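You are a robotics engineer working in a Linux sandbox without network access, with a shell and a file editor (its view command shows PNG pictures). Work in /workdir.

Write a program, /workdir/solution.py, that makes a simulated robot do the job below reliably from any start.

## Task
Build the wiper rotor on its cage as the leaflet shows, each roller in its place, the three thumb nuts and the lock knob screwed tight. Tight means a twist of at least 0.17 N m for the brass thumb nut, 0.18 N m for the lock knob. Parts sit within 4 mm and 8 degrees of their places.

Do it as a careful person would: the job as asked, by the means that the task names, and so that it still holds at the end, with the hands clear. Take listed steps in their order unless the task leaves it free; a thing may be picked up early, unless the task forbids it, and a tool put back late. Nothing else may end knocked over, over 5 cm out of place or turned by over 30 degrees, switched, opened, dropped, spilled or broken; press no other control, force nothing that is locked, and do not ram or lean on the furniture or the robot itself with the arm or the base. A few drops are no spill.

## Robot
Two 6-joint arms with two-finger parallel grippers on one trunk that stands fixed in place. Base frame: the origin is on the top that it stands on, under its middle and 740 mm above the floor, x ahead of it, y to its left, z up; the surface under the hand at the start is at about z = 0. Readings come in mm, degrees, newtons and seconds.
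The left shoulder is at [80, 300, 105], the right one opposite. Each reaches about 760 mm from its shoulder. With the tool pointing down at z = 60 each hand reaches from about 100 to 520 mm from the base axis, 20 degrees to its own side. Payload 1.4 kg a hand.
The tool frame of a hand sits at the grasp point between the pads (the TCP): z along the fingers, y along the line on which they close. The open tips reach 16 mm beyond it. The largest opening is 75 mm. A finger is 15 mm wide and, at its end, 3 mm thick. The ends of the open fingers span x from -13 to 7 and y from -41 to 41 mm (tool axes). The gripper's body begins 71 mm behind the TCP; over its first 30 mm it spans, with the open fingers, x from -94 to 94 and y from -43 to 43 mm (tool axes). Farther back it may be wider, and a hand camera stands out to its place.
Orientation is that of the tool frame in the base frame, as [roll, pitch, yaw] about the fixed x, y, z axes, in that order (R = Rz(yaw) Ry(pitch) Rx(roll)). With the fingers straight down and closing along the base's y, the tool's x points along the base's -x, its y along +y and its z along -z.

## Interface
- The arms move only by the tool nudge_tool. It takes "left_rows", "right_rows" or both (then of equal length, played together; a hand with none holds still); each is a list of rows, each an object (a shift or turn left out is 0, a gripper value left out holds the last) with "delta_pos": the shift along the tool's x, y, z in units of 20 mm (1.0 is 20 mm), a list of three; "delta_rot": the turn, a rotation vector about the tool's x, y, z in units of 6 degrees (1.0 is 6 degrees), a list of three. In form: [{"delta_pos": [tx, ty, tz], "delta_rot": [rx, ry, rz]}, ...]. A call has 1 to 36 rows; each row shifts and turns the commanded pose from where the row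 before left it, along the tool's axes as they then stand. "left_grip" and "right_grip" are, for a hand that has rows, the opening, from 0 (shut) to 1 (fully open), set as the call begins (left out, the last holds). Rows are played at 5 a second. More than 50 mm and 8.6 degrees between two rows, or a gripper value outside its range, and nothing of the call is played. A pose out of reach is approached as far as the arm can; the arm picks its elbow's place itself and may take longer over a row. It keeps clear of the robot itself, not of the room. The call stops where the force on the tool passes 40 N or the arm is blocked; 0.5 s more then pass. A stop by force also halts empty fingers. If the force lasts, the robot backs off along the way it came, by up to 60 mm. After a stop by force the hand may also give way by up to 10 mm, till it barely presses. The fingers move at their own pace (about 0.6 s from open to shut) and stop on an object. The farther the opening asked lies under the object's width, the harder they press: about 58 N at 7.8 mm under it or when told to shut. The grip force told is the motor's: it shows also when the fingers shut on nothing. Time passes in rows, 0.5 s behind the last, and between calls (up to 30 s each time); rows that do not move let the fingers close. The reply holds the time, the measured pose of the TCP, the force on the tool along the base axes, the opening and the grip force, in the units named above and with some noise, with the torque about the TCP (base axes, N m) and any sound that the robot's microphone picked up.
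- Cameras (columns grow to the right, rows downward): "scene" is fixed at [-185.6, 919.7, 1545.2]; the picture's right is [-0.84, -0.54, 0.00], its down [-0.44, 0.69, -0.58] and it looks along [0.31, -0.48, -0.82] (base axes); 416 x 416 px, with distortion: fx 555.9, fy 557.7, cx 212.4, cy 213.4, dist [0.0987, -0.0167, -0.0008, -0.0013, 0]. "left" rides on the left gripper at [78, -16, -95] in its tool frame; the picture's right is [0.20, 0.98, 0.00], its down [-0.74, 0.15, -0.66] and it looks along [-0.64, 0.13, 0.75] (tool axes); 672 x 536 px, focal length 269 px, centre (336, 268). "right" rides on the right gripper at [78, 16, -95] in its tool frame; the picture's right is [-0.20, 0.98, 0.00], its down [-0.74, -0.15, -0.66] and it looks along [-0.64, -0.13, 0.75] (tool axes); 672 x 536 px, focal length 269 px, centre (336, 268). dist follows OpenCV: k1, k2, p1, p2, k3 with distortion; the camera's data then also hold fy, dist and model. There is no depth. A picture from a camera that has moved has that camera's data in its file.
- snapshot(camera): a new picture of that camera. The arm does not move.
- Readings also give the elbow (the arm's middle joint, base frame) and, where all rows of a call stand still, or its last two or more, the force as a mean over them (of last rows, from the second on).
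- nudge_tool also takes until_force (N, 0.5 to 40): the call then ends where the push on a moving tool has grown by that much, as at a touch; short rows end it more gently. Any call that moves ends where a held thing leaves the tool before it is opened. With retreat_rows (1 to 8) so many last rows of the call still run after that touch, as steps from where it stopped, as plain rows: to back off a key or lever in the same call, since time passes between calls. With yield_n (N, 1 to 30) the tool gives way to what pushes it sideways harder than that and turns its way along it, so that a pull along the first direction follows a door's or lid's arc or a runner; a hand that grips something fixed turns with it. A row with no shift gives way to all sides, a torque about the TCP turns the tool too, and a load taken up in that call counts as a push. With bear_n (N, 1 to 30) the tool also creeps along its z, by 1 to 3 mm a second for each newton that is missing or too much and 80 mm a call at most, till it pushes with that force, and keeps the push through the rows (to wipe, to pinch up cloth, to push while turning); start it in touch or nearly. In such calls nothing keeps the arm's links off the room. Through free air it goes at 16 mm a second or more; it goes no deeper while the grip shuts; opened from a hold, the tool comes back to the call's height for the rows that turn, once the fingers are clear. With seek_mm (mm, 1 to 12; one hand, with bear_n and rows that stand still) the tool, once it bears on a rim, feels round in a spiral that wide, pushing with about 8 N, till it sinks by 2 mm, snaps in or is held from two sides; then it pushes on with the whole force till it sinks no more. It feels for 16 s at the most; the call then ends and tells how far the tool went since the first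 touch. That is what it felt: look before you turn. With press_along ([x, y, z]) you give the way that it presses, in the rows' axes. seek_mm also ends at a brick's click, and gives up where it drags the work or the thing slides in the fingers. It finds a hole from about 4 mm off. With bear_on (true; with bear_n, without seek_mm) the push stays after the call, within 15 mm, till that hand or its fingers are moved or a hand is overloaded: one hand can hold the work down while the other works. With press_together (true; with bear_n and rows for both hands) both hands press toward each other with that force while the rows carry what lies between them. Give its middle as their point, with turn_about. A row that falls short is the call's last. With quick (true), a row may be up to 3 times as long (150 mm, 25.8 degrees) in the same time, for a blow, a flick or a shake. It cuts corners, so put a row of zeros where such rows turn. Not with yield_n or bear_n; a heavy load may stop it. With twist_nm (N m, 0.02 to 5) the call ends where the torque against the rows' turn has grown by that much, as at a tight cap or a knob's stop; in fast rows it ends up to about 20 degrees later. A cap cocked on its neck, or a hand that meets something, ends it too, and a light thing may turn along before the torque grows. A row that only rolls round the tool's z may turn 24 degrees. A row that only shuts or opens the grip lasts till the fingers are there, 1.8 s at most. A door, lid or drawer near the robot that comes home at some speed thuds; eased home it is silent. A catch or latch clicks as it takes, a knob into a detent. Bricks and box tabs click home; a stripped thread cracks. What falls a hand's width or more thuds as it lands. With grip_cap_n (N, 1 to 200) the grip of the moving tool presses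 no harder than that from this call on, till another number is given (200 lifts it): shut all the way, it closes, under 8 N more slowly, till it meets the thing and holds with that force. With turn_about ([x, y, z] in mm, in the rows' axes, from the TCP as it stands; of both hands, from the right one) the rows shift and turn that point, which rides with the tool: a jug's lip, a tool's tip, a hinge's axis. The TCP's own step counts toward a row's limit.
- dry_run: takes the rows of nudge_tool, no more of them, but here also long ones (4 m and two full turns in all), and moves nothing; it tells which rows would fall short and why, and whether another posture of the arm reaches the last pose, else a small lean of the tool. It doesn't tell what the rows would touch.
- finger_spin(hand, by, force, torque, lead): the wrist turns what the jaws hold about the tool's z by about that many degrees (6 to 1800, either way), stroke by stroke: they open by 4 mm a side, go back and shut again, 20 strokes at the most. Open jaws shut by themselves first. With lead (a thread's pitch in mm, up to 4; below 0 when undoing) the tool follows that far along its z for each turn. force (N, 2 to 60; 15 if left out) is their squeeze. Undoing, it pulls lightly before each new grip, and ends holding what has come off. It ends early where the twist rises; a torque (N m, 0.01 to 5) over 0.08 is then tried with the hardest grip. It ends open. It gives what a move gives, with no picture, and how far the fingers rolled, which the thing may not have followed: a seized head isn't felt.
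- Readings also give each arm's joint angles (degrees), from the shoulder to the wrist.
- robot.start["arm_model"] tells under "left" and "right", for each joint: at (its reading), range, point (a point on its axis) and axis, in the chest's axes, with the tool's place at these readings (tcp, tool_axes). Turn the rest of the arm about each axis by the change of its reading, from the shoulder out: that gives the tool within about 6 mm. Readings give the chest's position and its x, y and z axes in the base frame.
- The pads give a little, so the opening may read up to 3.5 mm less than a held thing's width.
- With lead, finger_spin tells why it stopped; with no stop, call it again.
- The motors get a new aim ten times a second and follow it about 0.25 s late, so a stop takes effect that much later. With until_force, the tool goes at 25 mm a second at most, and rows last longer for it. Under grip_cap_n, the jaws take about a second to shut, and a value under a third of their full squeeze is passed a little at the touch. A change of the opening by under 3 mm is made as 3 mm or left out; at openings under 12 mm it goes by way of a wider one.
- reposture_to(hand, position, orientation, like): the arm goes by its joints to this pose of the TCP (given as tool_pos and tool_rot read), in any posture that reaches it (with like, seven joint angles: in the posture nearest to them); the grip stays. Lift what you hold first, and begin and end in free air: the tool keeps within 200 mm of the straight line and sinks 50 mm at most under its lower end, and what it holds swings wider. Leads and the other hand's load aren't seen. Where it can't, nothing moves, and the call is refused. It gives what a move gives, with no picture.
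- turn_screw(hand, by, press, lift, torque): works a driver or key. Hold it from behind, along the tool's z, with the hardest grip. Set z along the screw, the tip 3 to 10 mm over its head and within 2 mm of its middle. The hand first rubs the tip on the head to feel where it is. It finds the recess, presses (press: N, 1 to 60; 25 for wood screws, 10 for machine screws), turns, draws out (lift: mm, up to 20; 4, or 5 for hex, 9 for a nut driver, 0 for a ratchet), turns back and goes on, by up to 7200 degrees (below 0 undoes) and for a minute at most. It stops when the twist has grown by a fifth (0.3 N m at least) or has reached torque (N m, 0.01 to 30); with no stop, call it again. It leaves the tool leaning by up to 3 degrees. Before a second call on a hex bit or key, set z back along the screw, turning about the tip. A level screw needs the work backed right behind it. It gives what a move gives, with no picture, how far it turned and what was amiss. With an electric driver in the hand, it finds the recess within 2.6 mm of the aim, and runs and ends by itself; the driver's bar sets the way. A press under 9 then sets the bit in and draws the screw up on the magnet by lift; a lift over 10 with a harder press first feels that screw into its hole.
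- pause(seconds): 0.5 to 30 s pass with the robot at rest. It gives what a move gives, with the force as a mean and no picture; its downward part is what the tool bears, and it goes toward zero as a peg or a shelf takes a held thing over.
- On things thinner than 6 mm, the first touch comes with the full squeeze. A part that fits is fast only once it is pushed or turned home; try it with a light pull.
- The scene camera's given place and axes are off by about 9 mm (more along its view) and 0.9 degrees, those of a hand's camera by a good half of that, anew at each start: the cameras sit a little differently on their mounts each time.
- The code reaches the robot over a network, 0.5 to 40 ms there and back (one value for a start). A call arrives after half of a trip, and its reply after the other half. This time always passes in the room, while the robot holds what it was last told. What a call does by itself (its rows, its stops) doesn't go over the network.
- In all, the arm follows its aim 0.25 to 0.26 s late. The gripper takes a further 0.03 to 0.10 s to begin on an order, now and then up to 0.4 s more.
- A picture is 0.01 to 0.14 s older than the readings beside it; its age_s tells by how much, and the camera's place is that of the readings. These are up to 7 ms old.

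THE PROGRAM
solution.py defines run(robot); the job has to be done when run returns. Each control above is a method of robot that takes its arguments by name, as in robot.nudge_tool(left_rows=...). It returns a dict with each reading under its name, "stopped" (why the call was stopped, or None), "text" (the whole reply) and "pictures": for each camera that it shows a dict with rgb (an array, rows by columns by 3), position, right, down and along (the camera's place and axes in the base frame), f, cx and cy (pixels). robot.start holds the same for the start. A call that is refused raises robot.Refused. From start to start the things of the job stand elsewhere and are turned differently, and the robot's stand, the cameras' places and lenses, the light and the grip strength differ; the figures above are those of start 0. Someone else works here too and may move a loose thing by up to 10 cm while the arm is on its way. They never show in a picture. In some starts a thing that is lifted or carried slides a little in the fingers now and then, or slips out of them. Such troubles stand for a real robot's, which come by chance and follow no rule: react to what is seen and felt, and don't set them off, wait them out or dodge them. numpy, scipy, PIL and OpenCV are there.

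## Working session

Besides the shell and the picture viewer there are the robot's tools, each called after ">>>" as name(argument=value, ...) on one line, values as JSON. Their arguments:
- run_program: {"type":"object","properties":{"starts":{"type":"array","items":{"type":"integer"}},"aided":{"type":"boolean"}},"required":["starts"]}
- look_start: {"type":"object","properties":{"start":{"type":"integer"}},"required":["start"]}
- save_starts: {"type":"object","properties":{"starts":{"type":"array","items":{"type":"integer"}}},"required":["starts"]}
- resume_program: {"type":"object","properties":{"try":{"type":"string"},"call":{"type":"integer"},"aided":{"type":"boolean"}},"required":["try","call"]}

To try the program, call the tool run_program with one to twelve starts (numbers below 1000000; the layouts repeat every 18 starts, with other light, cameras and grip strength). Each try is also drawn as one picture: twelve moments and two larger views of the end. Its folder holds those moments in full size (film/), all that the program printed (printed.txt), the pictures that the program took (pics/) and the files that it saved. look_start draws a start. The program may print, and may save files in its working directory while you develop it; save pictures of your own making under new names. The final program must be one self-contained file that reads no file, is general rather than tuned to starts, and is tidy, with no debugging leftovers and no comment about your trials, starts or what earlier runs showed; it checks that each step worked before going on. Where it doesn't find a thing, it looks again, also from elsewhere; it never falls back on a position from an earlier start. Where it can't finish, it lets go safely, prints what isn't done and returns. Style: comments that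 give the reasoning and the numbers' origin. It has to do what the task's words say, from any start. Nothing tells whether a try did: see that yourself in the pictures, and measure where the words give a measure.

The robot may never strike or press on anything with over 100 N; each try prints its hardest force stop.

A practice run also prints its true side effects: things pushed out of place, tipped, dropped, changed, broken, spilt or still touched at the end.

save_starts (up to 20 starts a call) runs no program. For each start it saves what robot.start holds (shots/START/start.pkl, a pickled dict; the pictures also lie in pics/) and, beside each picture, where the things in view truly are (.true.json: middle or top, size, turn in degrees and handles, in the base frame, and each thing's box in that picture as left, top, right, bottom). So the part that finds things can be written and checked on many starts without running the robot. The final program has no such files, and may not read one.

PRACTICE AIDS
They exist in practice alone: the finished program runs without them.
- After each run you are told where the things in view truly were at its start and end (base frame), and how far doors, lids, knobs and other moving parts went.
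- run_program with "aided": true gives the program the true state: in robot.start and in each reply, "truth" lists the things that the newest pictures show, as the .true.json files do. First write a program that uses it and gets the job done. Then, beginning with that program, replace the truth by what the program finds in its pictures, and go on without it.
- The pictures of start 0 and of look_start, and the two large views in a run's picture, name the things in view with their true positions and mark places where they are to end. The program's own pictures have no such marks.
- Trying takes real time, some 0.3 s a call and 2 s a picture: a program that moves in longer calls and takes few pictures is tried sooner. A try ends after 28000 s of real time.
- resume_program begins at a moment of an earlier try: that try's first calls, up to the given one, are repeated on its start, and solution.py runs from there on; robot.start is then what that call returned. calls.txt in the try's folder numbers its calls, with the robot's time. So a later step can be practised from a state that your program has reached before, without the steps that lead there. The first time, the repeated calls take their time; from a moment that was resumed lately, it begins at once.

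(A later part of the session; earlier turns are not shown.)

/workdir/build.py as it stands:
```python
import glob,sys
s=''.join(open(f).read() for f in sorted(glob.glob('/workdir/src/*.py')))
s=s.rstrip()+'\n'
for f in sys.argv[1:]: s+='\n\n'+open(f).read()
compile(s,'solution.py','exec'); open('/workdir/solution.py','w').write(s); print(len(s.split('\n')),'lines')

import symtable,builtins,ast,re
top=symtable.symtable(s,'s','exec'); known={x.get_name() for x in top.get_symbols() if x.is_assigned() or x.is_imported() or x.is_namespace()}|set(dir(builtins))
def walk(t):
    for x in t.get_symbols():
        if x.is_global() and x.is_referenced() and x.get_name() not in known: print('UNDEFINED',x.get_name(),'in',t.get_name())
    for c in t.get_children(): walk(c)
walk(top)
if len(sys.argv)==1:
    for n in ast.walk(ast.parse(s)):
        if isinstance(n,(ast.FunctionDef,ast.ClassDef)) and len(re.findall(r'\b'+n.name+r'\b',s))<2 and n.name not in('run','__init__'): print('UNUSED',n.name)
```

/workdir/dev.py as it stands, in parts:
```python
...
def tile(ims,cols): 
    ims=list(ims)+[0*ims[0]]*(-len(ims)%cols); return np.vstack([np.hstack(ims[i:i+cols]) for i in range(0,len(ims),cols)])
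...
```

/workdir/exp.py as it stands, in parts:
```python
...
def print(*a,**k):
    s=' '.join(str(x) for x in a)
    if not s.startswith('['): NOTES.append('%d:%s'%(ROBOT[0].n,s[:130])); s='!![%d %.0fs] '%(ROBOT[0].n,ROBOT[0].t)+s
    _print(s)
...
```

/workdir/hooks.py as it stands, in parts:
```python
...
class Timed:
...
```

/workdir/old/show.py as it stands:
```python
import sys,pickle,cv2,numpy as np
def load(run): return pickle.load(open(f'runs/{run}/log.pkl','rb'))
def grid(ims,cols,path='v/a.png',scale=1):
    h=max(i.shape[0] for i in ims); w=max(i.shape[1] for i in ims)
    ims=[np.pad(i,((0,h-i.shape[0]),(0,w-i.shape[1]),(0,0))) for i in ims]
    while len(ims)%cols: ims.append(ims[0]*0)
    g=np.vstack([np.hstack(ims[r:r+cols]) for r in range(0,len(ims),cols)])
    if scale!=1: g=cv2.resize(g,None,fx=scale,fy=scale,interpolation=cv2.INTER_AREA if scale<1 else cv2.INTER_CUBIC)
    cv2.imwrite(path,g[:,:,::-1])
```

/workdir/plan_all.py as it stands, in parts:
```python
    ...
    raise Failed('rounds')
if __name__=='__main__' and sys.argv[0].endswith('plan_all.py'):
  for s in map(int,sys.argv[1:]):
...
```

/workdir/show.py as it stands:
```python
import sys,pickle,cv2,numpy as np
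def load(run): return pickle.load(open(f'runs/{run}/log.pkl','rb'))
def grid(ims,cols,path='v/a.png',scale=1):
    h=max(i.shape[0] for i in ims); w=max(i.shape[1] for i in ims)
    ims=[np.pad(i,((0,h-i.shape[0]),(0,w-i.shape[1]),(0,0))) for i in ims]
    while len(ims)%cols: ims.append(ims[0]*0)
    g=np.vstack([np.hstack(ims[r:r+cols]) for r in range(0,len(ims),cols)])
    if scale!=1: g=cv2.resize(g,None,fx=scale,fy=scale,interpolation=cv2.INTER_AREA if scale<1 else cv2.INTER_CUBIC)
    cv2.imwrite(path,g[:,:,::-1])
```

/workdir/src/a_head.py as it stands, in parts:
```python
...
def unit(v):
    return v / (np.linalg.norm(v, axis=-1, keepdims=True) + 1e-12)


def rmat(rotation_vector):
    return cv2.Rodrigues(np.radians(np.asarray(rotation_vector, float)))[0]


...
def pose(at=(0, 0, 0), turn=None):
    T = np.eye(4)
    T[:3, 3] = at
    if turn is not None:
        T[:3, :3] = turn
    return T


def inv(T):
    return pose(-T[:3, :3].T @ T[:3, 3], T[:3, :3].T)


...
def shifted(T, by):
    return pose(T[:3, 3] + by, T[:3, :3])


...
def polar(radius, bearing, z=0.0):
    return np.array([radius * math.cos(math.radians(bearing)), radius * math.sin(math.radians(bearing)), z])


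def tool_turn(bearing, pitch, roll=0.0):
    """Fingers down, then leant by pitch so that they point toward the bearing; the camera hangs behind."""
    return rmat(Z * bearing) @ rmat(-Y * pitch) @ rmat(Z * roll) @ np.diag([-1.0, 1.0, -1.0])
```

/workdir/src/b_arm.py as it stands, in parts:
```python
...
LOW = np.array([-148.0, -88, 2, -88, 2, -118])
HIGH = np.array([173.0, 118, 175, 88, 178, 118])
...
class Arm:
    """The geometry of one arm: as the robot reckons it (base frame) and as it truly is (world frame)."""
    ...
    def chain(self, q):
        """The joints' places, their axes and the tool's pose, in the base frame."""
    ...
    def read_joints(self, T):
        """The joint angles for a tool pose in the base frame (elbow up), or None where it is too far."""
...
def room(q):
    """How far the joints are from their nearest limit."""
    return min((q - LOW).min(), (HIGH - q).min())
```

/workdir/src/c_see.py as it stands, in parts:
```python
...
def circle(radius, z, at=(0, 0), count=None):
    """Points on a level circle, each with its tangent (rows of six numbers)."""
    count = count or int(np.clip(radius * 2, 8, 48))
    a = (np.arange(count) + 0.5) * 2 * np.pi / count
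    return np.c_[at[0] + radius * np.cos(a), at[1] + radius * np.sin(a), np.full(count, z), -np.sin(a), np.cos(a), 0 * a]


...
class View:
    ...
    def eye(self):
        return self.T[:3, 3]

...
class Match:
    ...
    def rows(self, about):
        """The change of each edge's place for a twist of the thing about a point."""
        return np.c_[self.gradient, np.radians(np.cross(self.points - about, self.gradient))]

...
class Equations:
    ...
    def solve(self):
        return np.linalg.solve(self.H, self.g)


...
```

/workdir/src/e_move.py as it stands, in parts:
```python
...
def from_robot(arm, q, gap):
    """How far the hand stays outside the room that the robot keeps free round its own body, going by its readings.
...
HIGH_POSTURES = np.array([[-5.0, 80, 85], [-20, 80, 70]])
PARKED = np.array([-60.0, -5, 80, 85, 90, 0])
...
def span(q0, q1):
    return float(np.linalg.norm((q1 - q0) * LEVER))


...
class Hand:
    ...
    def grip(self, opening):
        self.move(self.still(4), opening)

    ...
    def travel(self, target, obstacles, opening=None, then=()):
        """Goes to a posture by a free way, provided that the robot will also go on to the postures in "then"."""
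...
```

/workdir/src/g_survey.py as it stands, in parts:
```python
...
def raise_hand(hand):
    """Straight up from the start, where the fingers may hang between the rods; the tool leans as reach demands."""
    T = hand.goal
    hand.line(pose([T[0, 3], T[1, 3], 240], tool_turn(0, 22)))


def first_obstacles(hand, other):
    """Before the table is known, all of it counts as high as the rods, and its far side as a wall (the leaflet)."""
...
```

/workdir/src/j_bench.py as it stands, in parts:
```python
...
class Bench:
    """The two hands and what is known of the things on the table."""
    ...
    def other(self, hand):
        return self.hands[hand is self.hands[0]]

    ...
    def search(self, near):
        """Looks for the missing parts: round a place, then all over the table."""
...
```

```bash
cd /workdir && cp -r src old/src_022 && cat > dry.py <<'E'
def run(robot):
    robot=Timed(robot); b=Bench(robot); out=[]; t0=time.time()
    for h in b.hands: raise_hand(h)
    for h in b.hands: h.travel(PARKED,first_obstacles(h,b.other(h)))
    rng=np.random.default_rng(int(abs(robot.start['right_tool_pos'][2]*1000+robot.start['left_tool_pos'][1]*37)))
    try:
        while time.time()-t0<480:
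            h=b.hands[rng.integers(2)]; A=h.arm; s=A.side; gap=rng.choice([35,35,43,28,60]); h.grip(gap); n=0
            while n<60:
                m=rng.random()
                if m<.45: at=np.array([60,300*s,0])+polar(rng.uniform(40,200),rng.uniform(-180,180),rng.uniform(8,50))
                elif m<.7: at=polar(rng.uniform(30,200),rng.uniform(-180,180),rng.uniform(8,60))
                elif m<.85: at=np.array([60,-300*s,0])+polar(rng.uniform(40,200),rng.uniform(-180,180),rng.uniform(8,50))
                else: at=np.array([rng.uniform(-80,250),rng.uniform(-330,330),rng.uniform(8,260)])
                T=pose(at,tool_turn(rng.uniform(-180,180),rng.uniform(-40,60)))
                ok=lambda q: q is not None and room(q)>1 and q[2]>32
                q=A.read_joints(T)
                if not ok(q) or not -45<from_robot(A,q,gap)<0: continue
                by=Z if rng.random()<.3 else unit(polar(1,rng.uniform(-180,180),rng.uniform(0,.7)))
                fine=[A.read_joints(shifted(T,by*d)) for d in np.linspace(78,0,27)]
                if not all(map(ok,fine)) or from_robot(A,fine[0],gap)<22: continue
                best=None
                for post in HIGH_POSTURES:
                    for w in (1,.5):
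                        mid=fine[0].copy(); mid[1:4]+=w*(post-mid[1:4])
                        way=list(np.linspace(h.aim,mid,6)[1:])+list(np.linspace(mid,fine[0],5)[1:])
                        c=min(from_robot(A,x,gap) for x in way)
                        if best is None or c>best[0]: best=c,way
                if best[0]<20: continue
                goals=best[1]+fine; h.lag=np.zeros(6)
                try: txt=robot.dry_run(**h.rows(goals))['text']
                except robot.Refused as e: txt='refused '+str(e)
                n+=1; out.append(dict(side=s,gap=h.gap,goals=np.array(goals),text=txt,other=b.other(h).q.copy(),ogap=b.other(h).gap,mount=A.told_mount,drift=span(h.aim,h.q)))
    finally:
        pickle.dump(out,open('dry.pkl','wb')); print(len(out)); [print(o['text'][:200]) for o in out[:4]]
E
python3 build.py hooks.py dry.py
```

```text
2330 lines
UNDEFINED STROKE_ in screw
UNDEFINED BEGIN_ in run
UNDEFINED STATE in restore
```

>>> run_program(starts=[0,1,2,3])

```text
start 0: the program ran to its end; ended at 82 s after 736 calls; force stops 0; side effects: none; picture: runs/023_start0/film.png
truly, at the start (base frame, mm): long roller middle [256.0, 218.0, 21.0], turned 140.0 degrees; short roller middle [345.0, 316.0, 11.0], turned 153.0 degrees; medium roller middle [330.0, 409.0, 16.0], turned 103.0 degrees; short roller middle [213.0, -44.0, 11.0], turned 20.0 degrees; long roller middle [301.0, 263.0, 21.0], turned -12.0 degrees; medium roller middle [132.0, 189.0, 16.0], turned 154.0 degrees; guide ring middle [394.0, -294.0, 15.0], turned -66.0 degrees; medium roller middle [231.0, 34.0, 16.0], turned 15.0 degrees; short roller middle [461.0, 159.0, 11.0], turned 16.0 degrees; medium roller middle [264.0, -26.0, 16.0], turned -12.0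 degrees; short roller middle [461.0, 39.0, 11.0], turned 15.0 degrees; long roller middle [400.0, 37.0, 21.0], turned -132.0 degrees; drive spider middle [312.0, -516.0, 37.0], turned 174.0 degrees; spreader disc middle [163.0, -189.0, 7.0], turned -171.0 degrees; hex coupling middle [492.0, -68.0, 10.0], turned 35.0 degrees; brass thumb nut middle [578.0, -365.0, 7.0], turned 165.0 degrees
truly, at the end (base frame, mm): short roller middle [345.0, 316.0, 11.0], turned 153.0 degrees; medium roller middle [330.0, 409.0, 16.0], turned 103.0 degrees; short roller middle [213.0, -44.0, 11.0], turned 20.0 degrees; guide ring middle [394.0, -294.0, 15.0], turned -66.0 degrees; medium roller middle [231.0, 34.0, 16.0], turned 15.0 degrees; long roller middle [311.0, 134.0, 21.0], turned 160.0 degrees; short roller middle [461.0, 159.0, 11.0], turned 16.0 degrees; medium roller middle [264.0, -26.0, 16.0], turned -12.0 degrees; short roller middle [461.0, 39.0, 11.0], turned 15.0 degrees; long roller middle [400.0, 37.0, 21.0], turned -132.0 degrees; drive spider middle [312.0, -516.0, 37.0], turned 174.0 degrees; spreader disc middle [163.0, -189.0, 7.0], turned -171.0 degrees; hex coupling middle [492.0, -68.0, 10.0], turned 35.0 degrees; brass thumb nut middle [578.0, -365.0, 7.0], turned 165.0 degrees; brass thumb nut middle [151.0, -309.0, 7.0], turned 162.0 degrees; brass thumb nut middle [188.0, -98.0, 7.0], turned -1.0 degrees
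720
left hand would fall short: row 29, 30, 31, 32, 33, 34, 35, 36 (row 29: the arm would meet the robot's body; short by 6.0 mm and 0.0 degrees; no clear posture reaches the last pose from here; it does 
left hand would fall short: row 32, 33, 34, 35, 36 (row 32: the arm would meet the robot's body; short by 5.0 mm and 0.0 degrees; no clear posture reaches the last pose from here)
left hand would fall short: row 27, 28, 29, 30, 31, 32, 33, 34, 35, 36 (row 27: the arm would meet the robot's body; short by 4.0 mm and 0.0 degrees; no clear posture reaches the last pose from here)
left hand would fall short: row 22, 23, 24, 25, 26, 27, 28, 29, 30, 31, 32, 33, 34, 35, 36 (row 22: the arm would meet the robot's body; short by 5.0 mm and 0.0 degrees; no clear posture reaches the l

start 1: the program ran to its end; ended at 81 s after 736 calls; force stops 0; side effects: none; picture: runs/023_start1/film.png
truly, at the start (base frame, mm): short roller middle [317.0, 381.0, 11.0], turned 141.0 degrees; medium roller middle [160.0, 389.0, 16.0], turned -125.0 degrees; short roller middle [295.0, 257.0, 11.0], turned -47.0 degrees; long roller middle [419.0, 225.0, 21.0], turned -121.0 degrees; medium roller middle [272.0, -73.0, 16.0], turned 115.0 degrees; guide ring middle [421.0, -162.0, 16.0], turned -78.0 degrees; medium roller middle [439.0, 354.0, 16.0], turned 84.0 degrees; long roller middle [461.0, 212.0, 21.0], turned 9.0 degrees; short roller middle [206.0, 10.0, 11.0], turned -97.0 degrees; medium roller middle [334.0, 158.0, 16.0], turned -121.0 degrees; short roller middle [435.0, 466.0, 11.0], turned 117.0 degrees; long roller middle [401.0, 300.0, 21.0], turned 71.0 degrees; drive spider middle [265.0, -298.0, 37.0], turned 145.0 degrees; spreader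 disc middle [139.0, -68.0, 7.0], turned -118.0 degrees; hex coupling middle [221.0, -35.0, 10.0], turned 54.0 degrees; brass thumb nut middle [510.0, -250.0, 7.0], turned 109.0 degrees
truly, at the end (base frame, mm): long roller middle [466.0, 21.0, 21.0], turned -30.0 degrees; short roller middle [317.0, 381.0, 11.0], turned 141.0 degrees; medium roller middle [160.0, 389.0, 16.0], turned -125.0 degrees; long roller middle [419.0, 225.0, 21.0], turned -121.0 degrees; medium roller middle [272.0, -73.0, 16.0], turned 115.0 degrees; guide ring middle [421.0, -162.0, 16.0], turned -78.0 degrees; medium roller middle [439.0, 354.0, 16.0], turned 84.0 degrees; long roller middle [461.0, 212.0, 21.0], turned 9.0 degrees; medium roller middle [334.0, 158.0, 16.0], turned -121.0 degrees; short roller middle [435.0, 466.0, 11.0], turned 117.0 degrees; long roller middle [401.0, 300.0, 21.0], turned 71.0 degrees; drive spider middle [265.0, -298.0, 37.0], turned 145.0 degrees; hex coupling middle [221.0, -35.0, 10.0], turned 54.0 degrees; brass thumb nut middle [510.0, -250.0, 7.0], turned 109.0 degrees; brass thumb nut middle [292.0, -418.0, 7.0], turned 92.0 degrees; lock knob middle [180.0, -150.0, 8.0], turned -63.0 degrees
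720
every row is in reach
left hand would fall short: row 29, 30, 31, 32, 33, 34, 35, 36 (row 29: the arm would meet the robot's body; short by 4.0 mm and 0.0 degrees; no clear posture reaches the last pose from here; it does 
left hand would fall short: row 18, 19, 20, 21, 22, 23, 24, 25, 26, 27, 28, 29, 30, 31, 32, 33, 34, 35, 36 (row 18: the arm would meet the robot's body; short by 3.0 mm and 0.0 degrees; no clear postu
left hand would fall short: row 29, 30, 31, 32, 33, 34, 35, 36 (row 29: the arm would meet the robot's body; short by 4.0 mm and 0.0 degrees; no clear posture reaches the last pose from here)

start 2: the program ran to its end; ended at 91 s after 736 calls; force stops 0; side effects: none; picture: runs/023_start2/film.png
truly, at the start (base frame, mm): short roller middle [466.0, -90.0, 11.0], turned 110.0 degrees; medium roller middle [195.0, -12.0, 16.0], turned -38.0 degrees; short roller middle [68.0, 52.0, 11.0], turned -79.0 degrees; long roller middle [115.0, 103.0, 21.0], turned 25.0 degrees; medium roller middle [184.0, -199.0, 16.0], turned -127.0 degrees; guide ring middle [338.0, -382.0, 11.0], turned -61.0 degrees; medium roller middle [250.0, 58.0, 16.0], turned 137.0 degrees; long roller middle [436.0, 106.0, 21.0], turned 114.0 degrees; medium roller middle [480.0, 76.0, 16.0], turned 177.0 degrees; short roller middle [248.0, -122.0, 11.0], turned 169.0 degrees; long roller middle [366.0, -34.0, 21.0], turned 5.0 degrees; drive spider middle [461.0, -539.0, 37.0], turned -122.0 degrees; spreader disc middle [346.0, -514.0, 7.0], turned -89.0 degrees; hex coupling middle [190.0, -412.0, 10.0], turned -7.0 degrees; brass thumb nut middle [505.0, -31.0, 7.0], turned -170.0 degrees; brass thumb nut middle [90.0, -133.0, 7.0],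 turned -171.0 degrees
truly, at the end (base frame, mm): long roller middle [263.0, 151.0, 21.0], turned -126.0 degrees; short roller middle [466.0, -90.0, 11.0], turned 110.0 degrees; medium roller middle [195.0, -12.0, 16.0], turned -38.0 degrees; short roller middle [68.0, 52.0, 11.0], turned -79.0 degrees; medium roller middle [184.0, -199.0, 16.0], turned -127.0 degrees; guide ring middle [338.0, -382.0, 11.0], turned -61.0 degrees; medium roller middle [250.0, 58.0, 16.0], turned 137.0 degrees; long roller middle [436.0, 106.0, 21.0], turned 114.0 degrees; medium roller middle [480.0, 76.0, 16.0], turned 177.0 degrees; short roller middle [248.0, -122.0, 11.0], turned 169.0 degrees; long roller middle [366.0, -34.0, 21.0], turned 5.0 degrees; drive spider middle [461.0, -539.0, 37.0], turned -122.0 degrees; spreader disc middle [346.0, -514.0, 7.0], turned -89.0 degrees; hex coupling middle [190.0, -412.0, 10.0], turned -7.0 degrees; brass thumb nut middle [505.0, -31.0, 7.0], turned -170.0 degrees; brass thumb nut middle [90.0, -133.0, 7.0], turned -171.0 degrees
720
left hand would fall short: row 19, 20, 21, 22, 23, 24, 25, 26, 27, 28, 29, 30, 31, 32, 33, 34, 35, 36 (row 19: the arm would meet the robot's body; short by 4.0 mm and 0.0 degrees; no clear posture r
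left hand would fall short: row 26, 27, 28, 29, 30, 31, 32, 33, 34, 35, 36 (row 26: the arm would meet the robot's body; short by 6.0 mm and 0.0 degrees; no clear posture reaches the last pose from he
left hand would fall short: row 25, 26, 27, 28, 29, 30, 31, 32, 33, 34, 35, 36 (row 25: the arm would meet the robot's body; short by 4.0 mm and 0.0 degrees; no clear posture reaches the last pose fro
left hand would fall short: row 30, 31, 32, 33, 34, 35, 36 (row 30: the arm would meet the robot's body; short by 3.0 mm and 0.0 degrees; no clear posture reaches the last pose from here)

start 3: the program ran to its end; ended at 89 s after 736 calls; force stops 0; side effects: none; picture: runs/023_start3/film.png
truly, at the start (base frame, mm): long roller middle [118.0, 10.0, 21.0], turned 92.0 degrees; short roller middle [359.0, 286.0, 11.0], turned -85.0 degrees; medium roller middle [419.0, 186.0, 16.0], turned 69.0 degrees; short roller middle [554.0, 83.0, 11.0], turned 92.0 degrees; long roller middle [135.0, 96.0, 21.0], turned -59.0 degrees; guide ring middle [426.0, -135.0, 14.0], turned -69.0 degrees; medium roller middle [446.0, 358.0, 16.0], turned -98.0 degrees; long roller middle [424.0, 226.0, 21.0], turned -177.0 degrees; short roller middle [212.0, 266.0, 11.0], turned 134.0 degrees; medium roller middle [251.0, 148.0, 16.0], turned -62.0 degrees; short roller middle [230.0, 212.0, 11.0], turned 73.0 degrees; long roller middle [343.0, 135.0, 21.0], turned -77.0 degrees; drive spider middle [582.0, -176.0, 37.0], turned 42.0 degrees; spreader disc middle [208.0, -123.0, 7.0], turned -81.0 degrees; hex coupling middle [281.0, -90.0, 10.0], turned -96.0 degrees; brass thumb nut middle [261.0, -283.0, 7.0], turned 164.0 degrees
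truly, at the end (base frame, mm): long roller middle [118.0, 10.0, 21.0], turned 92.0 degrees; short roller middle [359.0, 286.0, 11.0], turned -85.0 degrees; medium roller middle [419.0, 186.0, 16.0], turned 69.0 degrees; short roller middle [554.0, 83.0, 11.0], turned 92.0 degrees; long roller middle [135.0, 96.0, 21.0], turned -59.0 degrees; medium roller middle [226.0, 442.0, 16.0], turned 34.0 degrees; guide ring middle [426.0, -135.0, 14.0], turned -69.0 degrees; medium roller middle [446.0, 358.0, 16.0], turned -98.0 degrees; long roller middle [424.0, 226.0, 21.0], turned -177.0 degrees; short roller middle [212.0, 266.0, 11.0], turned 134.0 degrees; medium roller middle [251.0, 148.0, 16.0], turned -62.0 degrees; short roller middle [230.0, 212.0, 11.0], turned 73.0 degrees; long roller middle [343.0, 135.0, 21.0], turned -77.0 degrees; drive spider middle [582.0, -176.0, 37.0], turned 42.0 degrees; spreader disc middle [208.0, -123.0, 7.0], turned -81.0 degrees; hex coupling middle [281.0, -90.0, 10.0], turned -96.0 degrees
720
right hand would fall short: row 23, 24, 25, 26, 27, 28, 29, 30, 31, 32, 33, 34, 35, 36 (row 23: the arm would meet the robot's body; short by 6.0 mm and 0.0 degrees; no clear posture reaches the last
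right hand would fall short: row 21, 22, 23, 24, 25, 26, 27, 28, 29, 30, 31, 32, 33, 34, 35, 36 (row 21: the arm would meet the robot's body; short by 5.0 mm and 0.0 degrees; no clear posture reaches 
right hand would fall short: row 20, 21, 22, 23, 24, 25, 26, 27, 28, 29, 30, 31, 32, 33, 34, 35, 36 (row 20: the arm would meet the robot's body; short by 4.0 mm and 0.0 degrees; no clear posture reac
right hand would fall short: row 29, 30, 31, 32, 33, 34, 35, 36 (row 29: the arm would meet the robot's body; short by 4.0 mm and 0.0 degrees; another posture of the arm reaches the last pose)
```

```bash
cd /workdir && export OMP_NUM_THREADS=1 && cat > t1.py <<'E'
exec(open('dev.py').read())
import collections
D=[o for s in range(4) for o in pickle.load(open(f'runs/023_start{s}/dry.pkl','rb'))]
print(len(D),collections.Counter(re.sub(r'[\d.]+','#',(re.search(r'\(row \d+: ([^;]*)',o['text']) or [0,o['text'][:40]])[1]) for o in D))
S=[]
for o in D:
    A=Arm(o['side'],o['mount']); m=re.search(r'\(row (\d+): ([^;]*); short by ([\d.]+)',o['text'])
    if not m: S.append((o,'free',o['goals'][-1])); continue
    r=int(m[1])-1
    if 'body' not in m[2]: continue
    if r<10: S.append((o,'coarse',o['goals'][r])); continue
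    k=r-float(m[3])/3+.3
    if k<9: S.append((o,'coarse',o['goals'][r])); continue
    i=int(k); S.append((o,'edge',o['goals'][i]+(k-i)*(o['goals'][min(i+1,35)]-o['goals'][i])))
print(collections.Counter(s[1] for s in S), np.percentile([o['drift'] for o in D],[50,90,100]))
for t in('edge','free','coarse'): print(t,np.percentile([from_robot(Arm(o['side'],o['mount']),q,o['gap']) for o,k,q in S if k==t],[0,2,10,25,50,75,90,98,100]))
print(collections.Counter(float(re.search(r'short by ([\d.]+)',o['text'])[1]) for o,k,q in S if k=='edge').most_common(12))
pickle.dump(S,open('v/dryS.pkl','wb'))
E
python3 t1.py; python3 -c "import torch" 2>&1 | tail -1;  python3 -c "import jax" 2>&1 | tail -1; python3 -c "import matplotlib" 2>&1 | tail -1
```

```text
2880 Counter({"the arm would meet the robot's body": 2244, 'every row is in reach': 614, 'the arm would meet the other arm': 22})
Counter({'edge': 2189, 'free': 614, 'coarse': 55}) [3.5  4.4  4.68]
edge [-24.23 -10.99  -4.16   0.04   4.22  11.89  21.23  29.24  45.95]
free [-20.87 -13.65  -6.    -6.    -6.    -3.09  -1.04  -0.26   0.03]
coarse [20.01 20.18 21.5  22.51 24.78 26.98 34.33 44.78 51.37]
[(5.0, 700), (4.0, 697), (3.0, 400), (6.0, 383), (7.0, 9)]
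ModuleNotFoundError: No module named 'torch'
ModuleNotFoundError: No module named 'jax'
ModuleNotFoundError: No module named 'matplotlib'
```

```bash
cd /workdir && export OMP_NUM_THREADS=1 && cat > fitself.py <<'E'
exec(open('dev.py').read())
S=[s for s in pickle.load(open('v/dryS.pkl','rb'))]
A=Arm(-1,np.eye(4))
def frames(q,gap):
    p,ax,T=A.chain(q); R1=rmat(Z*q[0]); R2=R1@rmat(Y*q[1]); R3=R1@rmat(Y*(q[1]+q[2]-90)); R4=R1@rmat(Y*(q[1]+q[2]+q[3]-90)); R5=R4@rmat(-Z*(q[4]-90))
    M=np.diag([1,-1,1,1.])
    return dict(tool=T,fa=T@pose(Y*gap/2),fb=T@M@pose(Y*gap/2),l3=pose(p[2],R3),l4=pose(p[3],R4),l5=pose(p[4],R5),l1=pose(p[0],R1),l2=pose(p[1],R2),base=np.eye(4))
# samples: edges (d=0), free ends and free starts (d>0), coarse refusals (d<0)
rows=[]
for o,k,q in S:
    rows.append((frames(q,o['gap']),{'edge':0,'free':1,'coarse':-1}[k],o,q))
F={n:np.array([r[0][n] for r in rows]) for n in rows[0][0]}; lab=np.array([r[1] for r in rows]); N=len(rows)
M_=np.diag([1,-1,1,1.]); P=frames(PARKED,0)
F['o1']=np.tile(M_@P['l1'],(N,1,1)); F['o2']=np.tile(M_@P['l2'],(N,1,1)); F['ob']=np.tile(M_,(N,1,1))
COPIES={'f':['fa','fb'],'l1':['l1','o1'],'l2':['l2','o2'],'foot':['base','ob']}
def segseg(p,q,a,b):
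    u=q-p; v=b-a; w=p-a; A_=(u*u).sum(-1)+1e-9; B=(u*v).sum(-1); C=(v*v).sum(-1)+1e-9; D=(u*w).sum(-1); E=(v*w).sum(-1)
    s=np.clip((B*E-C*D)/(A_*C-B*B+1e-6),0,1); t=np.clip((B*s+E)/C,0,1); s=np.clip((B*t-D)/A_,0,1)
    d=w+s[...,None]*u-t[...,None]*v
    return d,s,t
def place(caps):
    out=[]
    for i,(fr,x) in enumerate(caps):
        for n in COPIES.get(fr,[fr]):
            T=F[n]; out.append((i,n,T[:,:3,:3]@x[:3]+T[:,:3,3],T[:,:3,:3]@x[3:6]+T[:,:3,3],x[6]))
    return out
def evaluate(mov,sta,jac=False):
    m,s=place(mov),place(sta); best=np.full(N,1e9); info=np.zeros((N,7))
    for a,(i,n,p,q,r) in enumerate(m):
        for b,(j,n2,c,e,r2) in enumerate(s):
            if n in('l3',) and n2 in('l1','l2'): continue
            d,u,v=segseg(p,q,c,e); L=np.linalg.norm(d,axis=1)+1e-9; dist=L-r-r2; w=dist<best
            best[w]=dist[w]; info[w]=np.c_[np.full(N,a),np.full(N,b),u,v,d/L[:,None]][w]
    if not jac: return best,info,m,s
    J=np.zeros((N,7*(len(mov)+len(sta))))
    for col,lst,off,sg in((0,m,0,1),(1,s,len(mov),-1)):
        for a,(i,n,*_) in enumerate(lst):
            w=info[:,col]==a; g=sg*np.einsum('nji,nj->ni',F[n][w,:3,:3],info[w,4:]); u=info[w,2+col,None]; k=7*(i+off)
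            J[w,k:k+3]=g*(1-u); J[w,k+3:k+6]=g*u; J[w,k+6]=-1
    return best,J
def resid(d): return np.where(lab==0,d,np.where(lab>0,np.minimum(d+3,0),np.maximum(d,0)))
def loss(d): return np.log1p((resid(d)/3)**2).mean()
def train(mov,sta,n=25,sc=3):
    x0=np.concatenate([c[1] for c in mov+sta]); x=x0.copy(); un=lambda x:([(c[0],x[7*i:7*i+7].copy()) for i,c in enumerate(mov)],[(c[0],x[7*(i+len(mov)):7*(i+len(mov))+7].copy()) for i,c in enumerate(sta)])
    lam=1.; d,J=evaluate(*un(x),True); L=lambda d: np.log1p((resid(d)/sc)**2).mean()
    for it in range(n):
        r=resid(d); w=(r!=0)/(1+(r/sc)**2); st=np.linalg.solve((J.T*w)@J+lam*np.eye(len(x)),-(J.T*w)@r)
        d2,J2=evaluate(*un(x+st),True)
        if L(d2)<L(d): x=x+st; d,J=d2,J2; lam=max(lam/2,.05)
        else: lam*=5
    return (*un(x),d)
def report(mov,sta):
    d,info,m,s=evaluate(mov,sta); e=lab==0
    print('loss %.3f'%loss(d),'edge',np.percentile(d[e],[0,1,5,25,50,75,95,99,100]).round(1),'free',np.percentile(d[lab>0],[0,1,5]).round(1),'coarse',np.percentile(d[lab<0],[50,90,100]).round(1))
    for col,lst,caps in((0,m,mov),(1,s,sta)):
        idx=np.array([lst[int(a)][0] for a in info[:,col]])
        for i,(fr,x) in enumerate(caps): w=e&(idx==i); print('  ',fr,x.round(0),w.sum(),'rms %.1f'%np.sqrt((d[w]**2).mean()) if w.any() else '')
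c=lambda fr,*x:(fr,np.array(x,float))
if __name__=='__main__':
    mov=[c('f',2,2,12,3,12,-60,5),c('f',-4,2,5,-70,12,-60,6),c('f',0,14,-70,-80,14,-70,12),c('tool',0,30,-82,-80,30,-82,14),c('tool',0,-30,-82,-80,-30,-82,14),
         c('tool',-44,0,-100,-44,0,-166,30),c('tool',80,16,-100,95,12,-118,8),c('tool',0,0,-120,70,12,-115,10),c('l4',0,0,0,74,0,0,30),c('l5',0,0,0,0,0,-55,28),c('l3',0,0,60,245,0,60,28)]
    sta=[c('foot',60,-300,0,60,-300,60,52),c('l1',20,-20,0,20,20,0,50),c('l2',0,0,0,0,0,264,40),c('base',0,0,0,0,0,12,60),c('base',0,0,0,-196,0,700,36),c('foot',60,-380,0,60,-220,0,28)]
    for sc in(10,5,3): mov,sta,d=train(mov,sta,25,sc)
    report(mov,sta); pickle.dump((mov,sta),open('v/caps.pkl','wb'))
E
time python3 fitself.py
```

```text
loss 0.229 edge [-43.4  -9.5  -4.7  -0.3  -0.    0.2   3.5   6.2  17.1] free [-11.6  -6.3  -1.6] coarse [-2.8  6.5 42.4]
   f [  5.   4.  15.   4.  26. -60.   5.] 480 rms 3.5
   f [ -9.   2.  13. -61.  26. -57.   7.] 237 rms 3.2
   f [  2.  22. -65. -91.  22. -66.   9.] 103 rms 2.9
   tool [-15.   8. -43. -73.  11. -82.  31.] 14 rms 1.7
   tool [  -2.  -48.  -82. -103.  -23. -129.    1.] 4 rms 0.1
   tool [ -40.   10. -103.  -58.  -22. -192.   24.] 0 
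   tool [  87.   29. -115.   94.   13. -115.    9.] 264 rms 3.4
   tool [  12.   35. -100.   73.  -16.  -99.  -14.] 12 rms 0.9
   l4 [  1.  18.  -2.  65. -14.  68.  46.] 27 rms 9.6
   l5 [   0.   -3.    2.   -0.   -2. -200.  -33.] 1046 rms 0.6
   l3 [  2.  36.  47. 238.  -5.  63.  28.] 2 rms 0.0
   foot [  55. -278.    0.   25. -280.   79.   21.] 4 rms 0.2
   l1 [26.  2. -8. 22.  1. 12. 37.] 128 rms 1.7
   l2 [ 14.  -2.  28. -22.  -2. 264.  33.] 1109 rms 0.7
   base [-15.   9.   4.   0.  -0.  28.  49.] 336 rms 3.1
   base [  29.    6.   37. -237.  -34.  688.   17.] 220 rms 4.9
   foot [  60. -371.   36.   62. -226.   35.   36.] 392 rms 3.9
real	0m8.740s
user	0m8.602s
sys	0m0.136s
```

```bash
cd /workdir && export OMP_NUM_THREADS=1 && cat > t1.py <<'E'
exec(open('fitself.py').read().split("if __name__")[0])
mov,sta=pickle.load(open('v/caps.pkl','rb')); d,info,m,s=evaluate(mov,sta)
mi=np.array([m[int(a)][0] for a in info[:,0]]); sn=np.array([s[int(a)][1] for a in info[:,1]]); si=np.array([s[int(a)][0] for a in info[:,1]])
Q=np.array([r[3] for r in rows]); w=(lab==0)&(mi==9)
print(np.percentile(Q[w],[0,5,50,95,100],axis=0)); print(np.percentile(info[w,2:4],[0,5,50,95,100],axis=0))
import collections; print(collections.Counter(zip(mi[lab==0].tolist(),sn[lab==0].tolist(),si[lab==0].tolist())))
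im=np.full((900,1350,3),255,np.uint8)
for k,(a,b) in enumerate(((2,3),(2,4),(3,4),(1,2),(2,5),(1,3))):
    ox,oy=450*(k%3),450*(k//3)
    for q,l,ww in zip(Q,lab,w):
        p=(q-LOW)/(HIGH-LOW)*430+10; cv2.circle(im,(int(ox+p[a]),int(oy+440-p[b])),1,(255,0,0) if ww else (0,160,0) if l>0 else (0,0,255),-1)
    cv2.putText(im,f'q{a+1} q{b+1}',(ox+10,oy+20),0,.6,(0,0,0))
put(im)
E
python3 t1.py
```

```text
[[-145.64  -74.01  134.98    1.21   30.48 -116.56]
 [-120.5   -48.26  138.14   37.96   54.36  -94.58]
 [  -3.12  -30.88  145.83   60.85   90.87    9.69]
 [ 128.21   -8.01  157.43   72.71  126.78   94.52]
 [ 167.61   12.77  171.17   76.1   148.8   114.62]]
[[0.34 0.  ]
 [0.61 0.07]
 [0.86 0.33]
 [1.   0.57]
 [1.   1.  ]]
Counter({(9, 'l2', 2): 995, (0, 'base', 5): 194, (0, 'base', 3): 193, (6, 'l2', 2): 104, (1, 'base', 3): 92, (6, 'base', 4): 67, (1, 'base', 5): 62, (2, 'base', 4): 53, (9, 'l1', 1): 47, (0, 'ob', 5): 45, (1, 'ob', 5): 36, (6, 'base', 5): 35, (1, 'base', 4): 34, (6, 'l1', 1): 28, (0, 'base', 4): 26, (2, 'base', 3): 24, (6, 'base', 3): 23, (0, 'l1', 1): 22, (8, 'base', 4): 21, (2, 'l1', 1): 15, (1, 'l1', 1): 12, (3, 'base', 4): 11, (2, 'base', 5): 8, (6, 'ob', 5): 4, (9, 'base', 5): 4, (8, 'o2', 2): 4, (4, 'base', 4): 3, (7, 'l1', 1): 3, (6, 'base', 0): 3, (7, 'l2', 2): 3, (7, 'base', 4): 3, (2, 'ob', 5): 2, (10, 'base', 4): 2, (3, 'base', 3): 2, (8, 'l2', 2): 2, (7, 'base', 3): 2, (3, 'base', 5): 1, (2, 'l2', 2): 1, (1, 'base', 0): 1, (4, 'l1', 1): 1, (7, 'base', 5): 1})
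```

```bash
cd /workdir && export OMP_NUM_THREADS=1 && python3 - <<'E'
s=open('fitself.py').read()
s=s.replace("""F={n:""","""for o,k,q in S:
    if k=='edge':
        i=int(np.argmin([span(q,g) for g in o['goals'][9:]]))+9
        if i-6>=9: rows.append((frames(o['goals'][i-6],o['gap']),2,o,o['goals'][i-6]))
F={n:""").replace("np.minimum(d+3,0)","np.minimum(d+np.where(lab==2,-3,3),0)").replace("        d2,J2=","        st[6::7]=np.maximum(x[6::7]+st[6::7],2)-x[6::7]\n        d2,J2=")
open('fitself.py','w').write(s)
E
time python3 fitself.py
```

```text
loss 0.216 edge [-42.2 -11.6  -6.1  -1.4  -0.    1.4   3.7   5.8  10.9] free [-23.4  -3.7   1.7] coarse [-3.4  7.  41.2]
   f [  4.   2.  10.   4.  22. -55.  10.] 755 rms 3.0
   f [ -7.   0.   9. -61.  23. -59.  11.] 383 rms 3.2
   f [  2.  21. -67. -90.  21. -66.  13.] 310 rms 2.5
   tool [ -7.  24. -60. -81.  11. -84.  27.] 26 rms 1.3
   tool [  -3.  -38.  -78.  -89.  -21. -115.   14.] 35 rms 1.1
   tool [ -47.    2. -101.  -46.   -5. -183.   35.] 3 rms 0.8
   tool [  77.   19. -111.   83.   18. -116.   22.] 539 rms 3.5
   tool [  -2.    5. -110.   76.    8. -104.   13.] 95 rms 2.5
   l4 [ -3.  19.   2.  59. -11.  64.  49.] 22 rms 10.3
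   l5 [-10.   6.  -8.  48.  -0. -55.   2.] 19 rms 3.3
   l3 [ -0.  14.  55. 241.  11.  56.  35.] 2 rms 1.4
   foot [  56. -294.   -0.   52. -288.   88.   39.] 0 
   l1 [11. -7.  7. 23.  2. -2. 39.] 439 rms 1.6
   l2 [ 14.  -1.  12. -13. -22. 264.  32.] 298 rms 2.2
   base [-13.   5.   2.  -0.  -0.  28.  47.] 345 rms 2.9
   base [  34.    7.   30. -237.  -44.  686.   13.] 228 rms 4.6
   foot [  60. -368.   38.   61. -229.   37.   37.] 879 rms 3.7
real	0m14.662s
user	0m14.438s
sys	0m0.220s
```

```bash
cd /workdir && export OMP_NUM_THREADS=1 && cat > t1.py <<'E'
exec(open('fitself.py').read().split("if __name__")[0])
mov,sta=pickle.load(open('v/caps.pkl','rb')); d,info,m,s=evaluate(mov,sta)
mi=np.array([m[int(a)][0] for a in info[:,0]]); si=np.array([s[int(a)][0] for a in info[:,1]])
Pm=np.array([m[int(a)][2][i]*(1-u)+u*m[int(a)][3][i]-m[int(a)][4]*n for i,(a,u,n) in enumerate(zip(info[:,0],info[:,2],info[:,4:]))])
im=np.full((1000,1500,3),255,np.uint8)
cols=[(255,0,0),(0,150,0),(0,0,255),(0,0,0),(0,0,0),(0,0,0),(255,0,255),(0,0,0),(0,0,0),(0,0,0),(0,0,0)]
for i in np.flatnonzero(lab==0):
    p=Pm[i].copy()
    if si[i] in(0,1,5):
        p=p*[1,-np.sign(p[1]),1]-[60,-300,0]; k=2.2
        for o,a,b in(((130,250),0,1),((420,400),0,2),((900,400),1,2)): cv2.circle(im,(int(o[0]+k*p[a]),int(o[1]-k*p[b])),2,cols[mi[i]],-1)
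    if si[i] in(3,4):
        k=1.6
        for o,a,b in(((250,750),0,1),((750,980),0,2),((1200,980),1,2)): cv2.circle(im,(int(o[0]+k*p[a]),int(o[1]-k*p[b])),2,cols[mi[i]],-1)
put(im)
E
python3 t1.py
```

```text
(no output)
```

View /workdir/v/a.png

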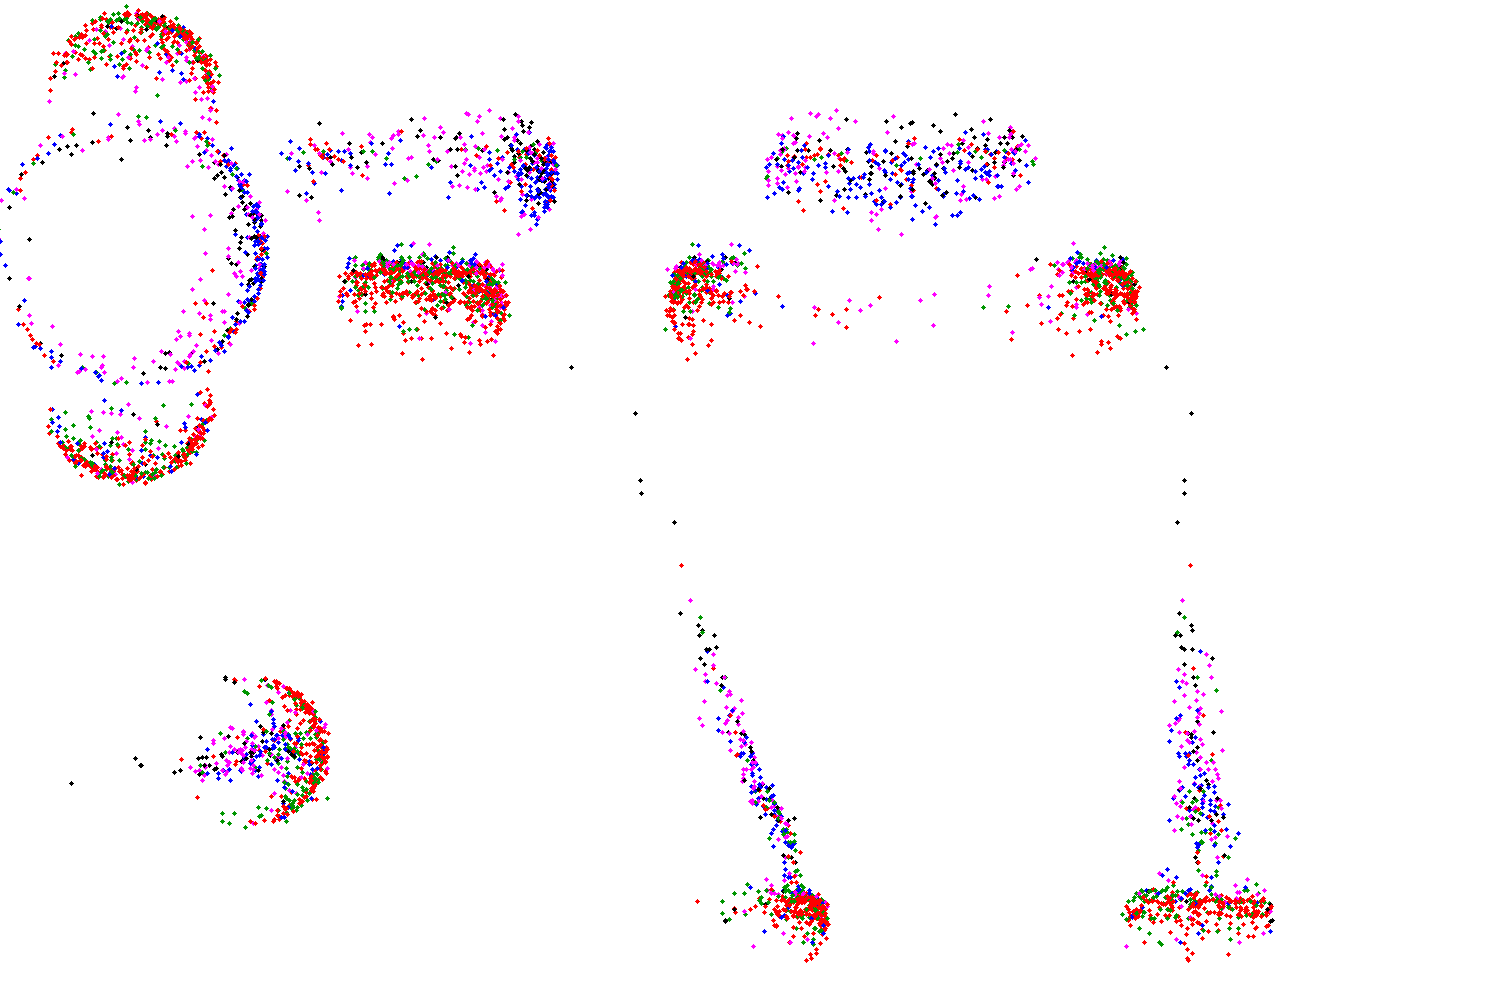

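```bash
cd /workdir && export OMP_NUM_THREADS=1 && cat > fit2.py <<'E'
exec(open('fitself.py').read().split("def segseg")[0])
FI={n:np.linalg.inv(T) for n,T in F.items()}
def sdf(kind,x,p):
    if kind=='cap':
        v=x[3:6]-x[:3]; t=np.clip((p-x[:3])@v/(v@v+1e-9),0,1); return np.linalg.norm(p-x[:3]-t[...,None]*v,axis=-1)-x[6]
    def b2(a,b): return np.hypot(np.maximum(a,0),np.maximum(b,0))+np.minimum(np.maximum(a,b),0)
    if kind=='box': return b2(b2(abs(p[...,0]-x[0])-x[3],abs(p[...,1]-x[1])-x[4]),abs(p[...,2]-x[2])-x[5])-x[6]
    if kind=='cyl': return b2(np.hypot(p[...,0]-x[0],p[...,1]-x[1])-x[3],abs(p[...,2]-x[2])-x[5])-x[6]
    if kind=='cyly': return b2(np.hypot(p[...,0]-x[0],p[...,2]-x[2])-x[3],abs(p[...,1]-x[1])-x[5])-x[6]
U=np.linspace(0,1,9)
def active(mov,sta):
    best=np.full(N,1e9); info=np.zeros((N,3),int); ML=[(i,n) for i,c in enumerate(mov) for n in COPIES.get(c[0],[c[0]])]; SL=[(j,n) for j,c in enumerate(sta) for n in COPIES.get(c[0],[c[0]])]
    for a,(i,n) in enumerate(ML):
        x=mov[i][-1]; loc=x[:3]+U[:,None]*(x[3:6]-x[:3]); W=np.einsum('nij,kj->nki',F[n][:,:3,:3],loc)+F[n][:,None,:3,3]
        for b,(j,n2) in enumerate(SL):
            if n=='l3' and n2 in('l1','l2'): continue
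            P=W if n2=='base' else W@FI[n2][:,:3,:3].transpose(0,2,1)+FI[n2][:,None,:3,3]
            d=sdf(sta[j][1],sta[j][-1],P)-x[6]; k=d.argmin(1); d=d[np.arange(N),k]; w=d<best; best[w]=d[w]; info[w]=np.c_[np.full(N,a),np.full(N,b),k][w]
    return best,info,ML,SL
def jacobian(mov,sta):
    d,info,ML,SL=active(mov,sta); J=np.zeros((N,7*(len(mov)+len(sta))))
    for a,b in set(map(tuple,info[:,:2])):
        w=np.flatnonzero((info[:,0]==a)&(info[:,1]==b)); (i,n),(j,n2)=ML[a],SL[b]; T=FI[n2][w]@F[n][w]; u=U[info[w,2]][:,None]
        f=lambda x,y: sdf(sta[j][1],y,np.einsum('nij,nj->ni',T[:,:3,:3],x[:3]+u*(x[3:6]-x[:3]))+T[:,:3,3])-x[6]
        x,y=mov[i][-1],sta[j][-1]
        for k,e in enumerate(np.eye(7)*.01): J[w,7*i+k]=(f(x+e,y)-d[w])/.01; J[w,7*(j+len(mov))+k]=(f(x,y+e)-d[w])/.01
    return d,J
def resid(d): return np.where(lab==0,d,np.where(lab>0,np.minimum(d+np.where(lab==2,-2,3),0),np.maximum(d,0)))
def train(mov,sta,n=20,sc=3):
    x=np.concatenate([c[-1] for c in mov+sta]); un=lambda x:([c[:-1]+(x[7*i:7*i+7].copy(),) for i,c in enumerate(mov)],[c[:-1]+(x[7*(i+len(mov)):7*(i+len(mov))+7].copy(),) for i,c in enumerate(sta)])
    lam=1.; d,J=jacobian(*un(x)); L=lambda d: np.log1p((resid(d)/sc)**2).mean()
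    for it in range(n):
        r=resid(d); w=(r!=0)/(1+(r/sc)**2); st=np.linalg.solve((J.T*w)@J+lam*np.eye(len(x)),-(J.T*w)@r); st[6::7]=np.maximum(x[6::7]+st[6::7],0)-x[6::7]
        d2,J2=jacobian(*un(x+st))
        if L(d2)<L(d): x=x+st; d,J=d2,J2; lam=max(lam/2,.1)
        else: lam*=5
    return (*un(x),d)
def report(mov,sta):
    d,info,m,s=active(mov,sta); e=lab==0
    print('loss %.3f'%np.log1p((resid(d)/3)**2).mean(),'edge',np.percentile(d[e],[0,1,5,25,50,75,95,99,100]).round(1),'free',np.percentile(d[lab==1],[0,1,5]).round(1),'coarse',np.percentile(d[lab<0],[50,90,100]).round(1))
    for col,lst,caps in((0,m,mov),(1,s,sta)):
        idx=np.array([lst[a][0] for a in info[:,col]])
        for i,c in enumerate(caps): w=e&(idx==i); print('  ',*c[:-1],c[-1].round(0),w.sum(),'rms %.1f'%np.sqrt((d[w]**2).mean()) if w.any() else '')
c=lambda *x:tuple(a for a in x if isinstance(a,str))+(np.array([a for a in x if not isinstance(a,str)],float),)
if __name__=='__main__':
    mov=[c('f',4,2,12,4,22,-55,10),c('f',-7,0,9,-61,23,-59,11),c('f',2,21,-67,-90,21,-66,13),c('tool',0,30,-82,-85,30,-82,16),c('tool',0,-30,-82,-85,-30,-82,16),
         c('tool',-44,0,-100,-44,0,-166,35),c('tool',70,25,-105,95,10,-125,20),c('tool',85,0,-95,70,30,-115,15),c('tool',0,5,-110,76,8,-104,13),c('l4',0,0,0,74,0,0,40),c('l4',0,0,60,74,0,60,35),c('l3',0,0,60,245,0,60,35)]
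    sta=[c('foot','box',60,-300,30,30,95,35,2),c('l1','cap',11,-7,7,23,2,-2,39),c('l2','cap',14,0,12,-13,-22,264,32),c('base','cyl',0,0,28,44,0,28,2),c('base','cap',10,0,50,-50,0,200,22),c('base','cap',-50,0,200,-196,0,700,22)]
    for sc in(8,4,2): mov,sta,d=train(mov,sta,15,sc)
    report(mov,sta); pickle.dump((mov,sta),open('v/caps.pkl','wb'))
E
time python3 fit2.py
```

```text
loss 0.208 edge [-37.9  -8.1  -5.1  -1.7  -0.2   1.2   3.6   6.5  16.3] free [-24.3 -10.3  -3.5] coarse [-2.8 18.6 25.7]
   f [ 11.   3.  18.   7.  27. -42.   0.] 644 rms 3.0
   f [ -7.   4.  15. -60.  28. -47.   1.] 404 rms 2.5
   f [  2.  20. -64. -89.  20. -64.  12.] 406 rms 2.5
   tool [ -8.  27. -80. -83.  32. -83.  16.] 22 rms 3.0
   tool [ -7. -31. -76. -86. -23. -77.  19.] 49 rms 4.0
   tool [ -44.   -0. -100.  -44.   -0. -166.   35.] 3 rms 0.7
   tool [  82.   26. -114.   88.   15. -116.   15.] 503 rms 2.6
   tool [  78.    9.  -96.   77.   30. -116.    8.] 56 rms 2.0
   tool [   0.    5. -111.   75.   10. -106.   12.] 73 rms 3.0
   l4 [ 0.  4. -1. 78.  2.  2. 36.] 5 rms 1.0
   l4 [ 5.  1. 66. 68.  2. 61. 37.] 22 rms 9.0
   l3 [  0.   0.  60. 245.   1.  60.  34.] 2 rms 0.7
   foot box [  61. -299.   28.   34.  104.   30.    0.] 861 rms 3.1
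   l1 cap [  5. -11.   7.  24.   3.  -3.  40.] 494 rms 1.8
   l2 cap [ 15.  -0.  13. -14. -18. 264.  32.] 264 rms 1.9
   base cyl [-0. -1. 28. 48.  0. 23.  0.] 337 rms 2.4
   base cap [ 20.  -2.  55. -43.   0. 202.  18.] 212 rms 3.7
   base cap [ -54.   -7.  204. -204.  -14.  698.   29.] 21 rms 9.7
real	0m30.942s
user	0m30.719s
sys	0m0.208s
```

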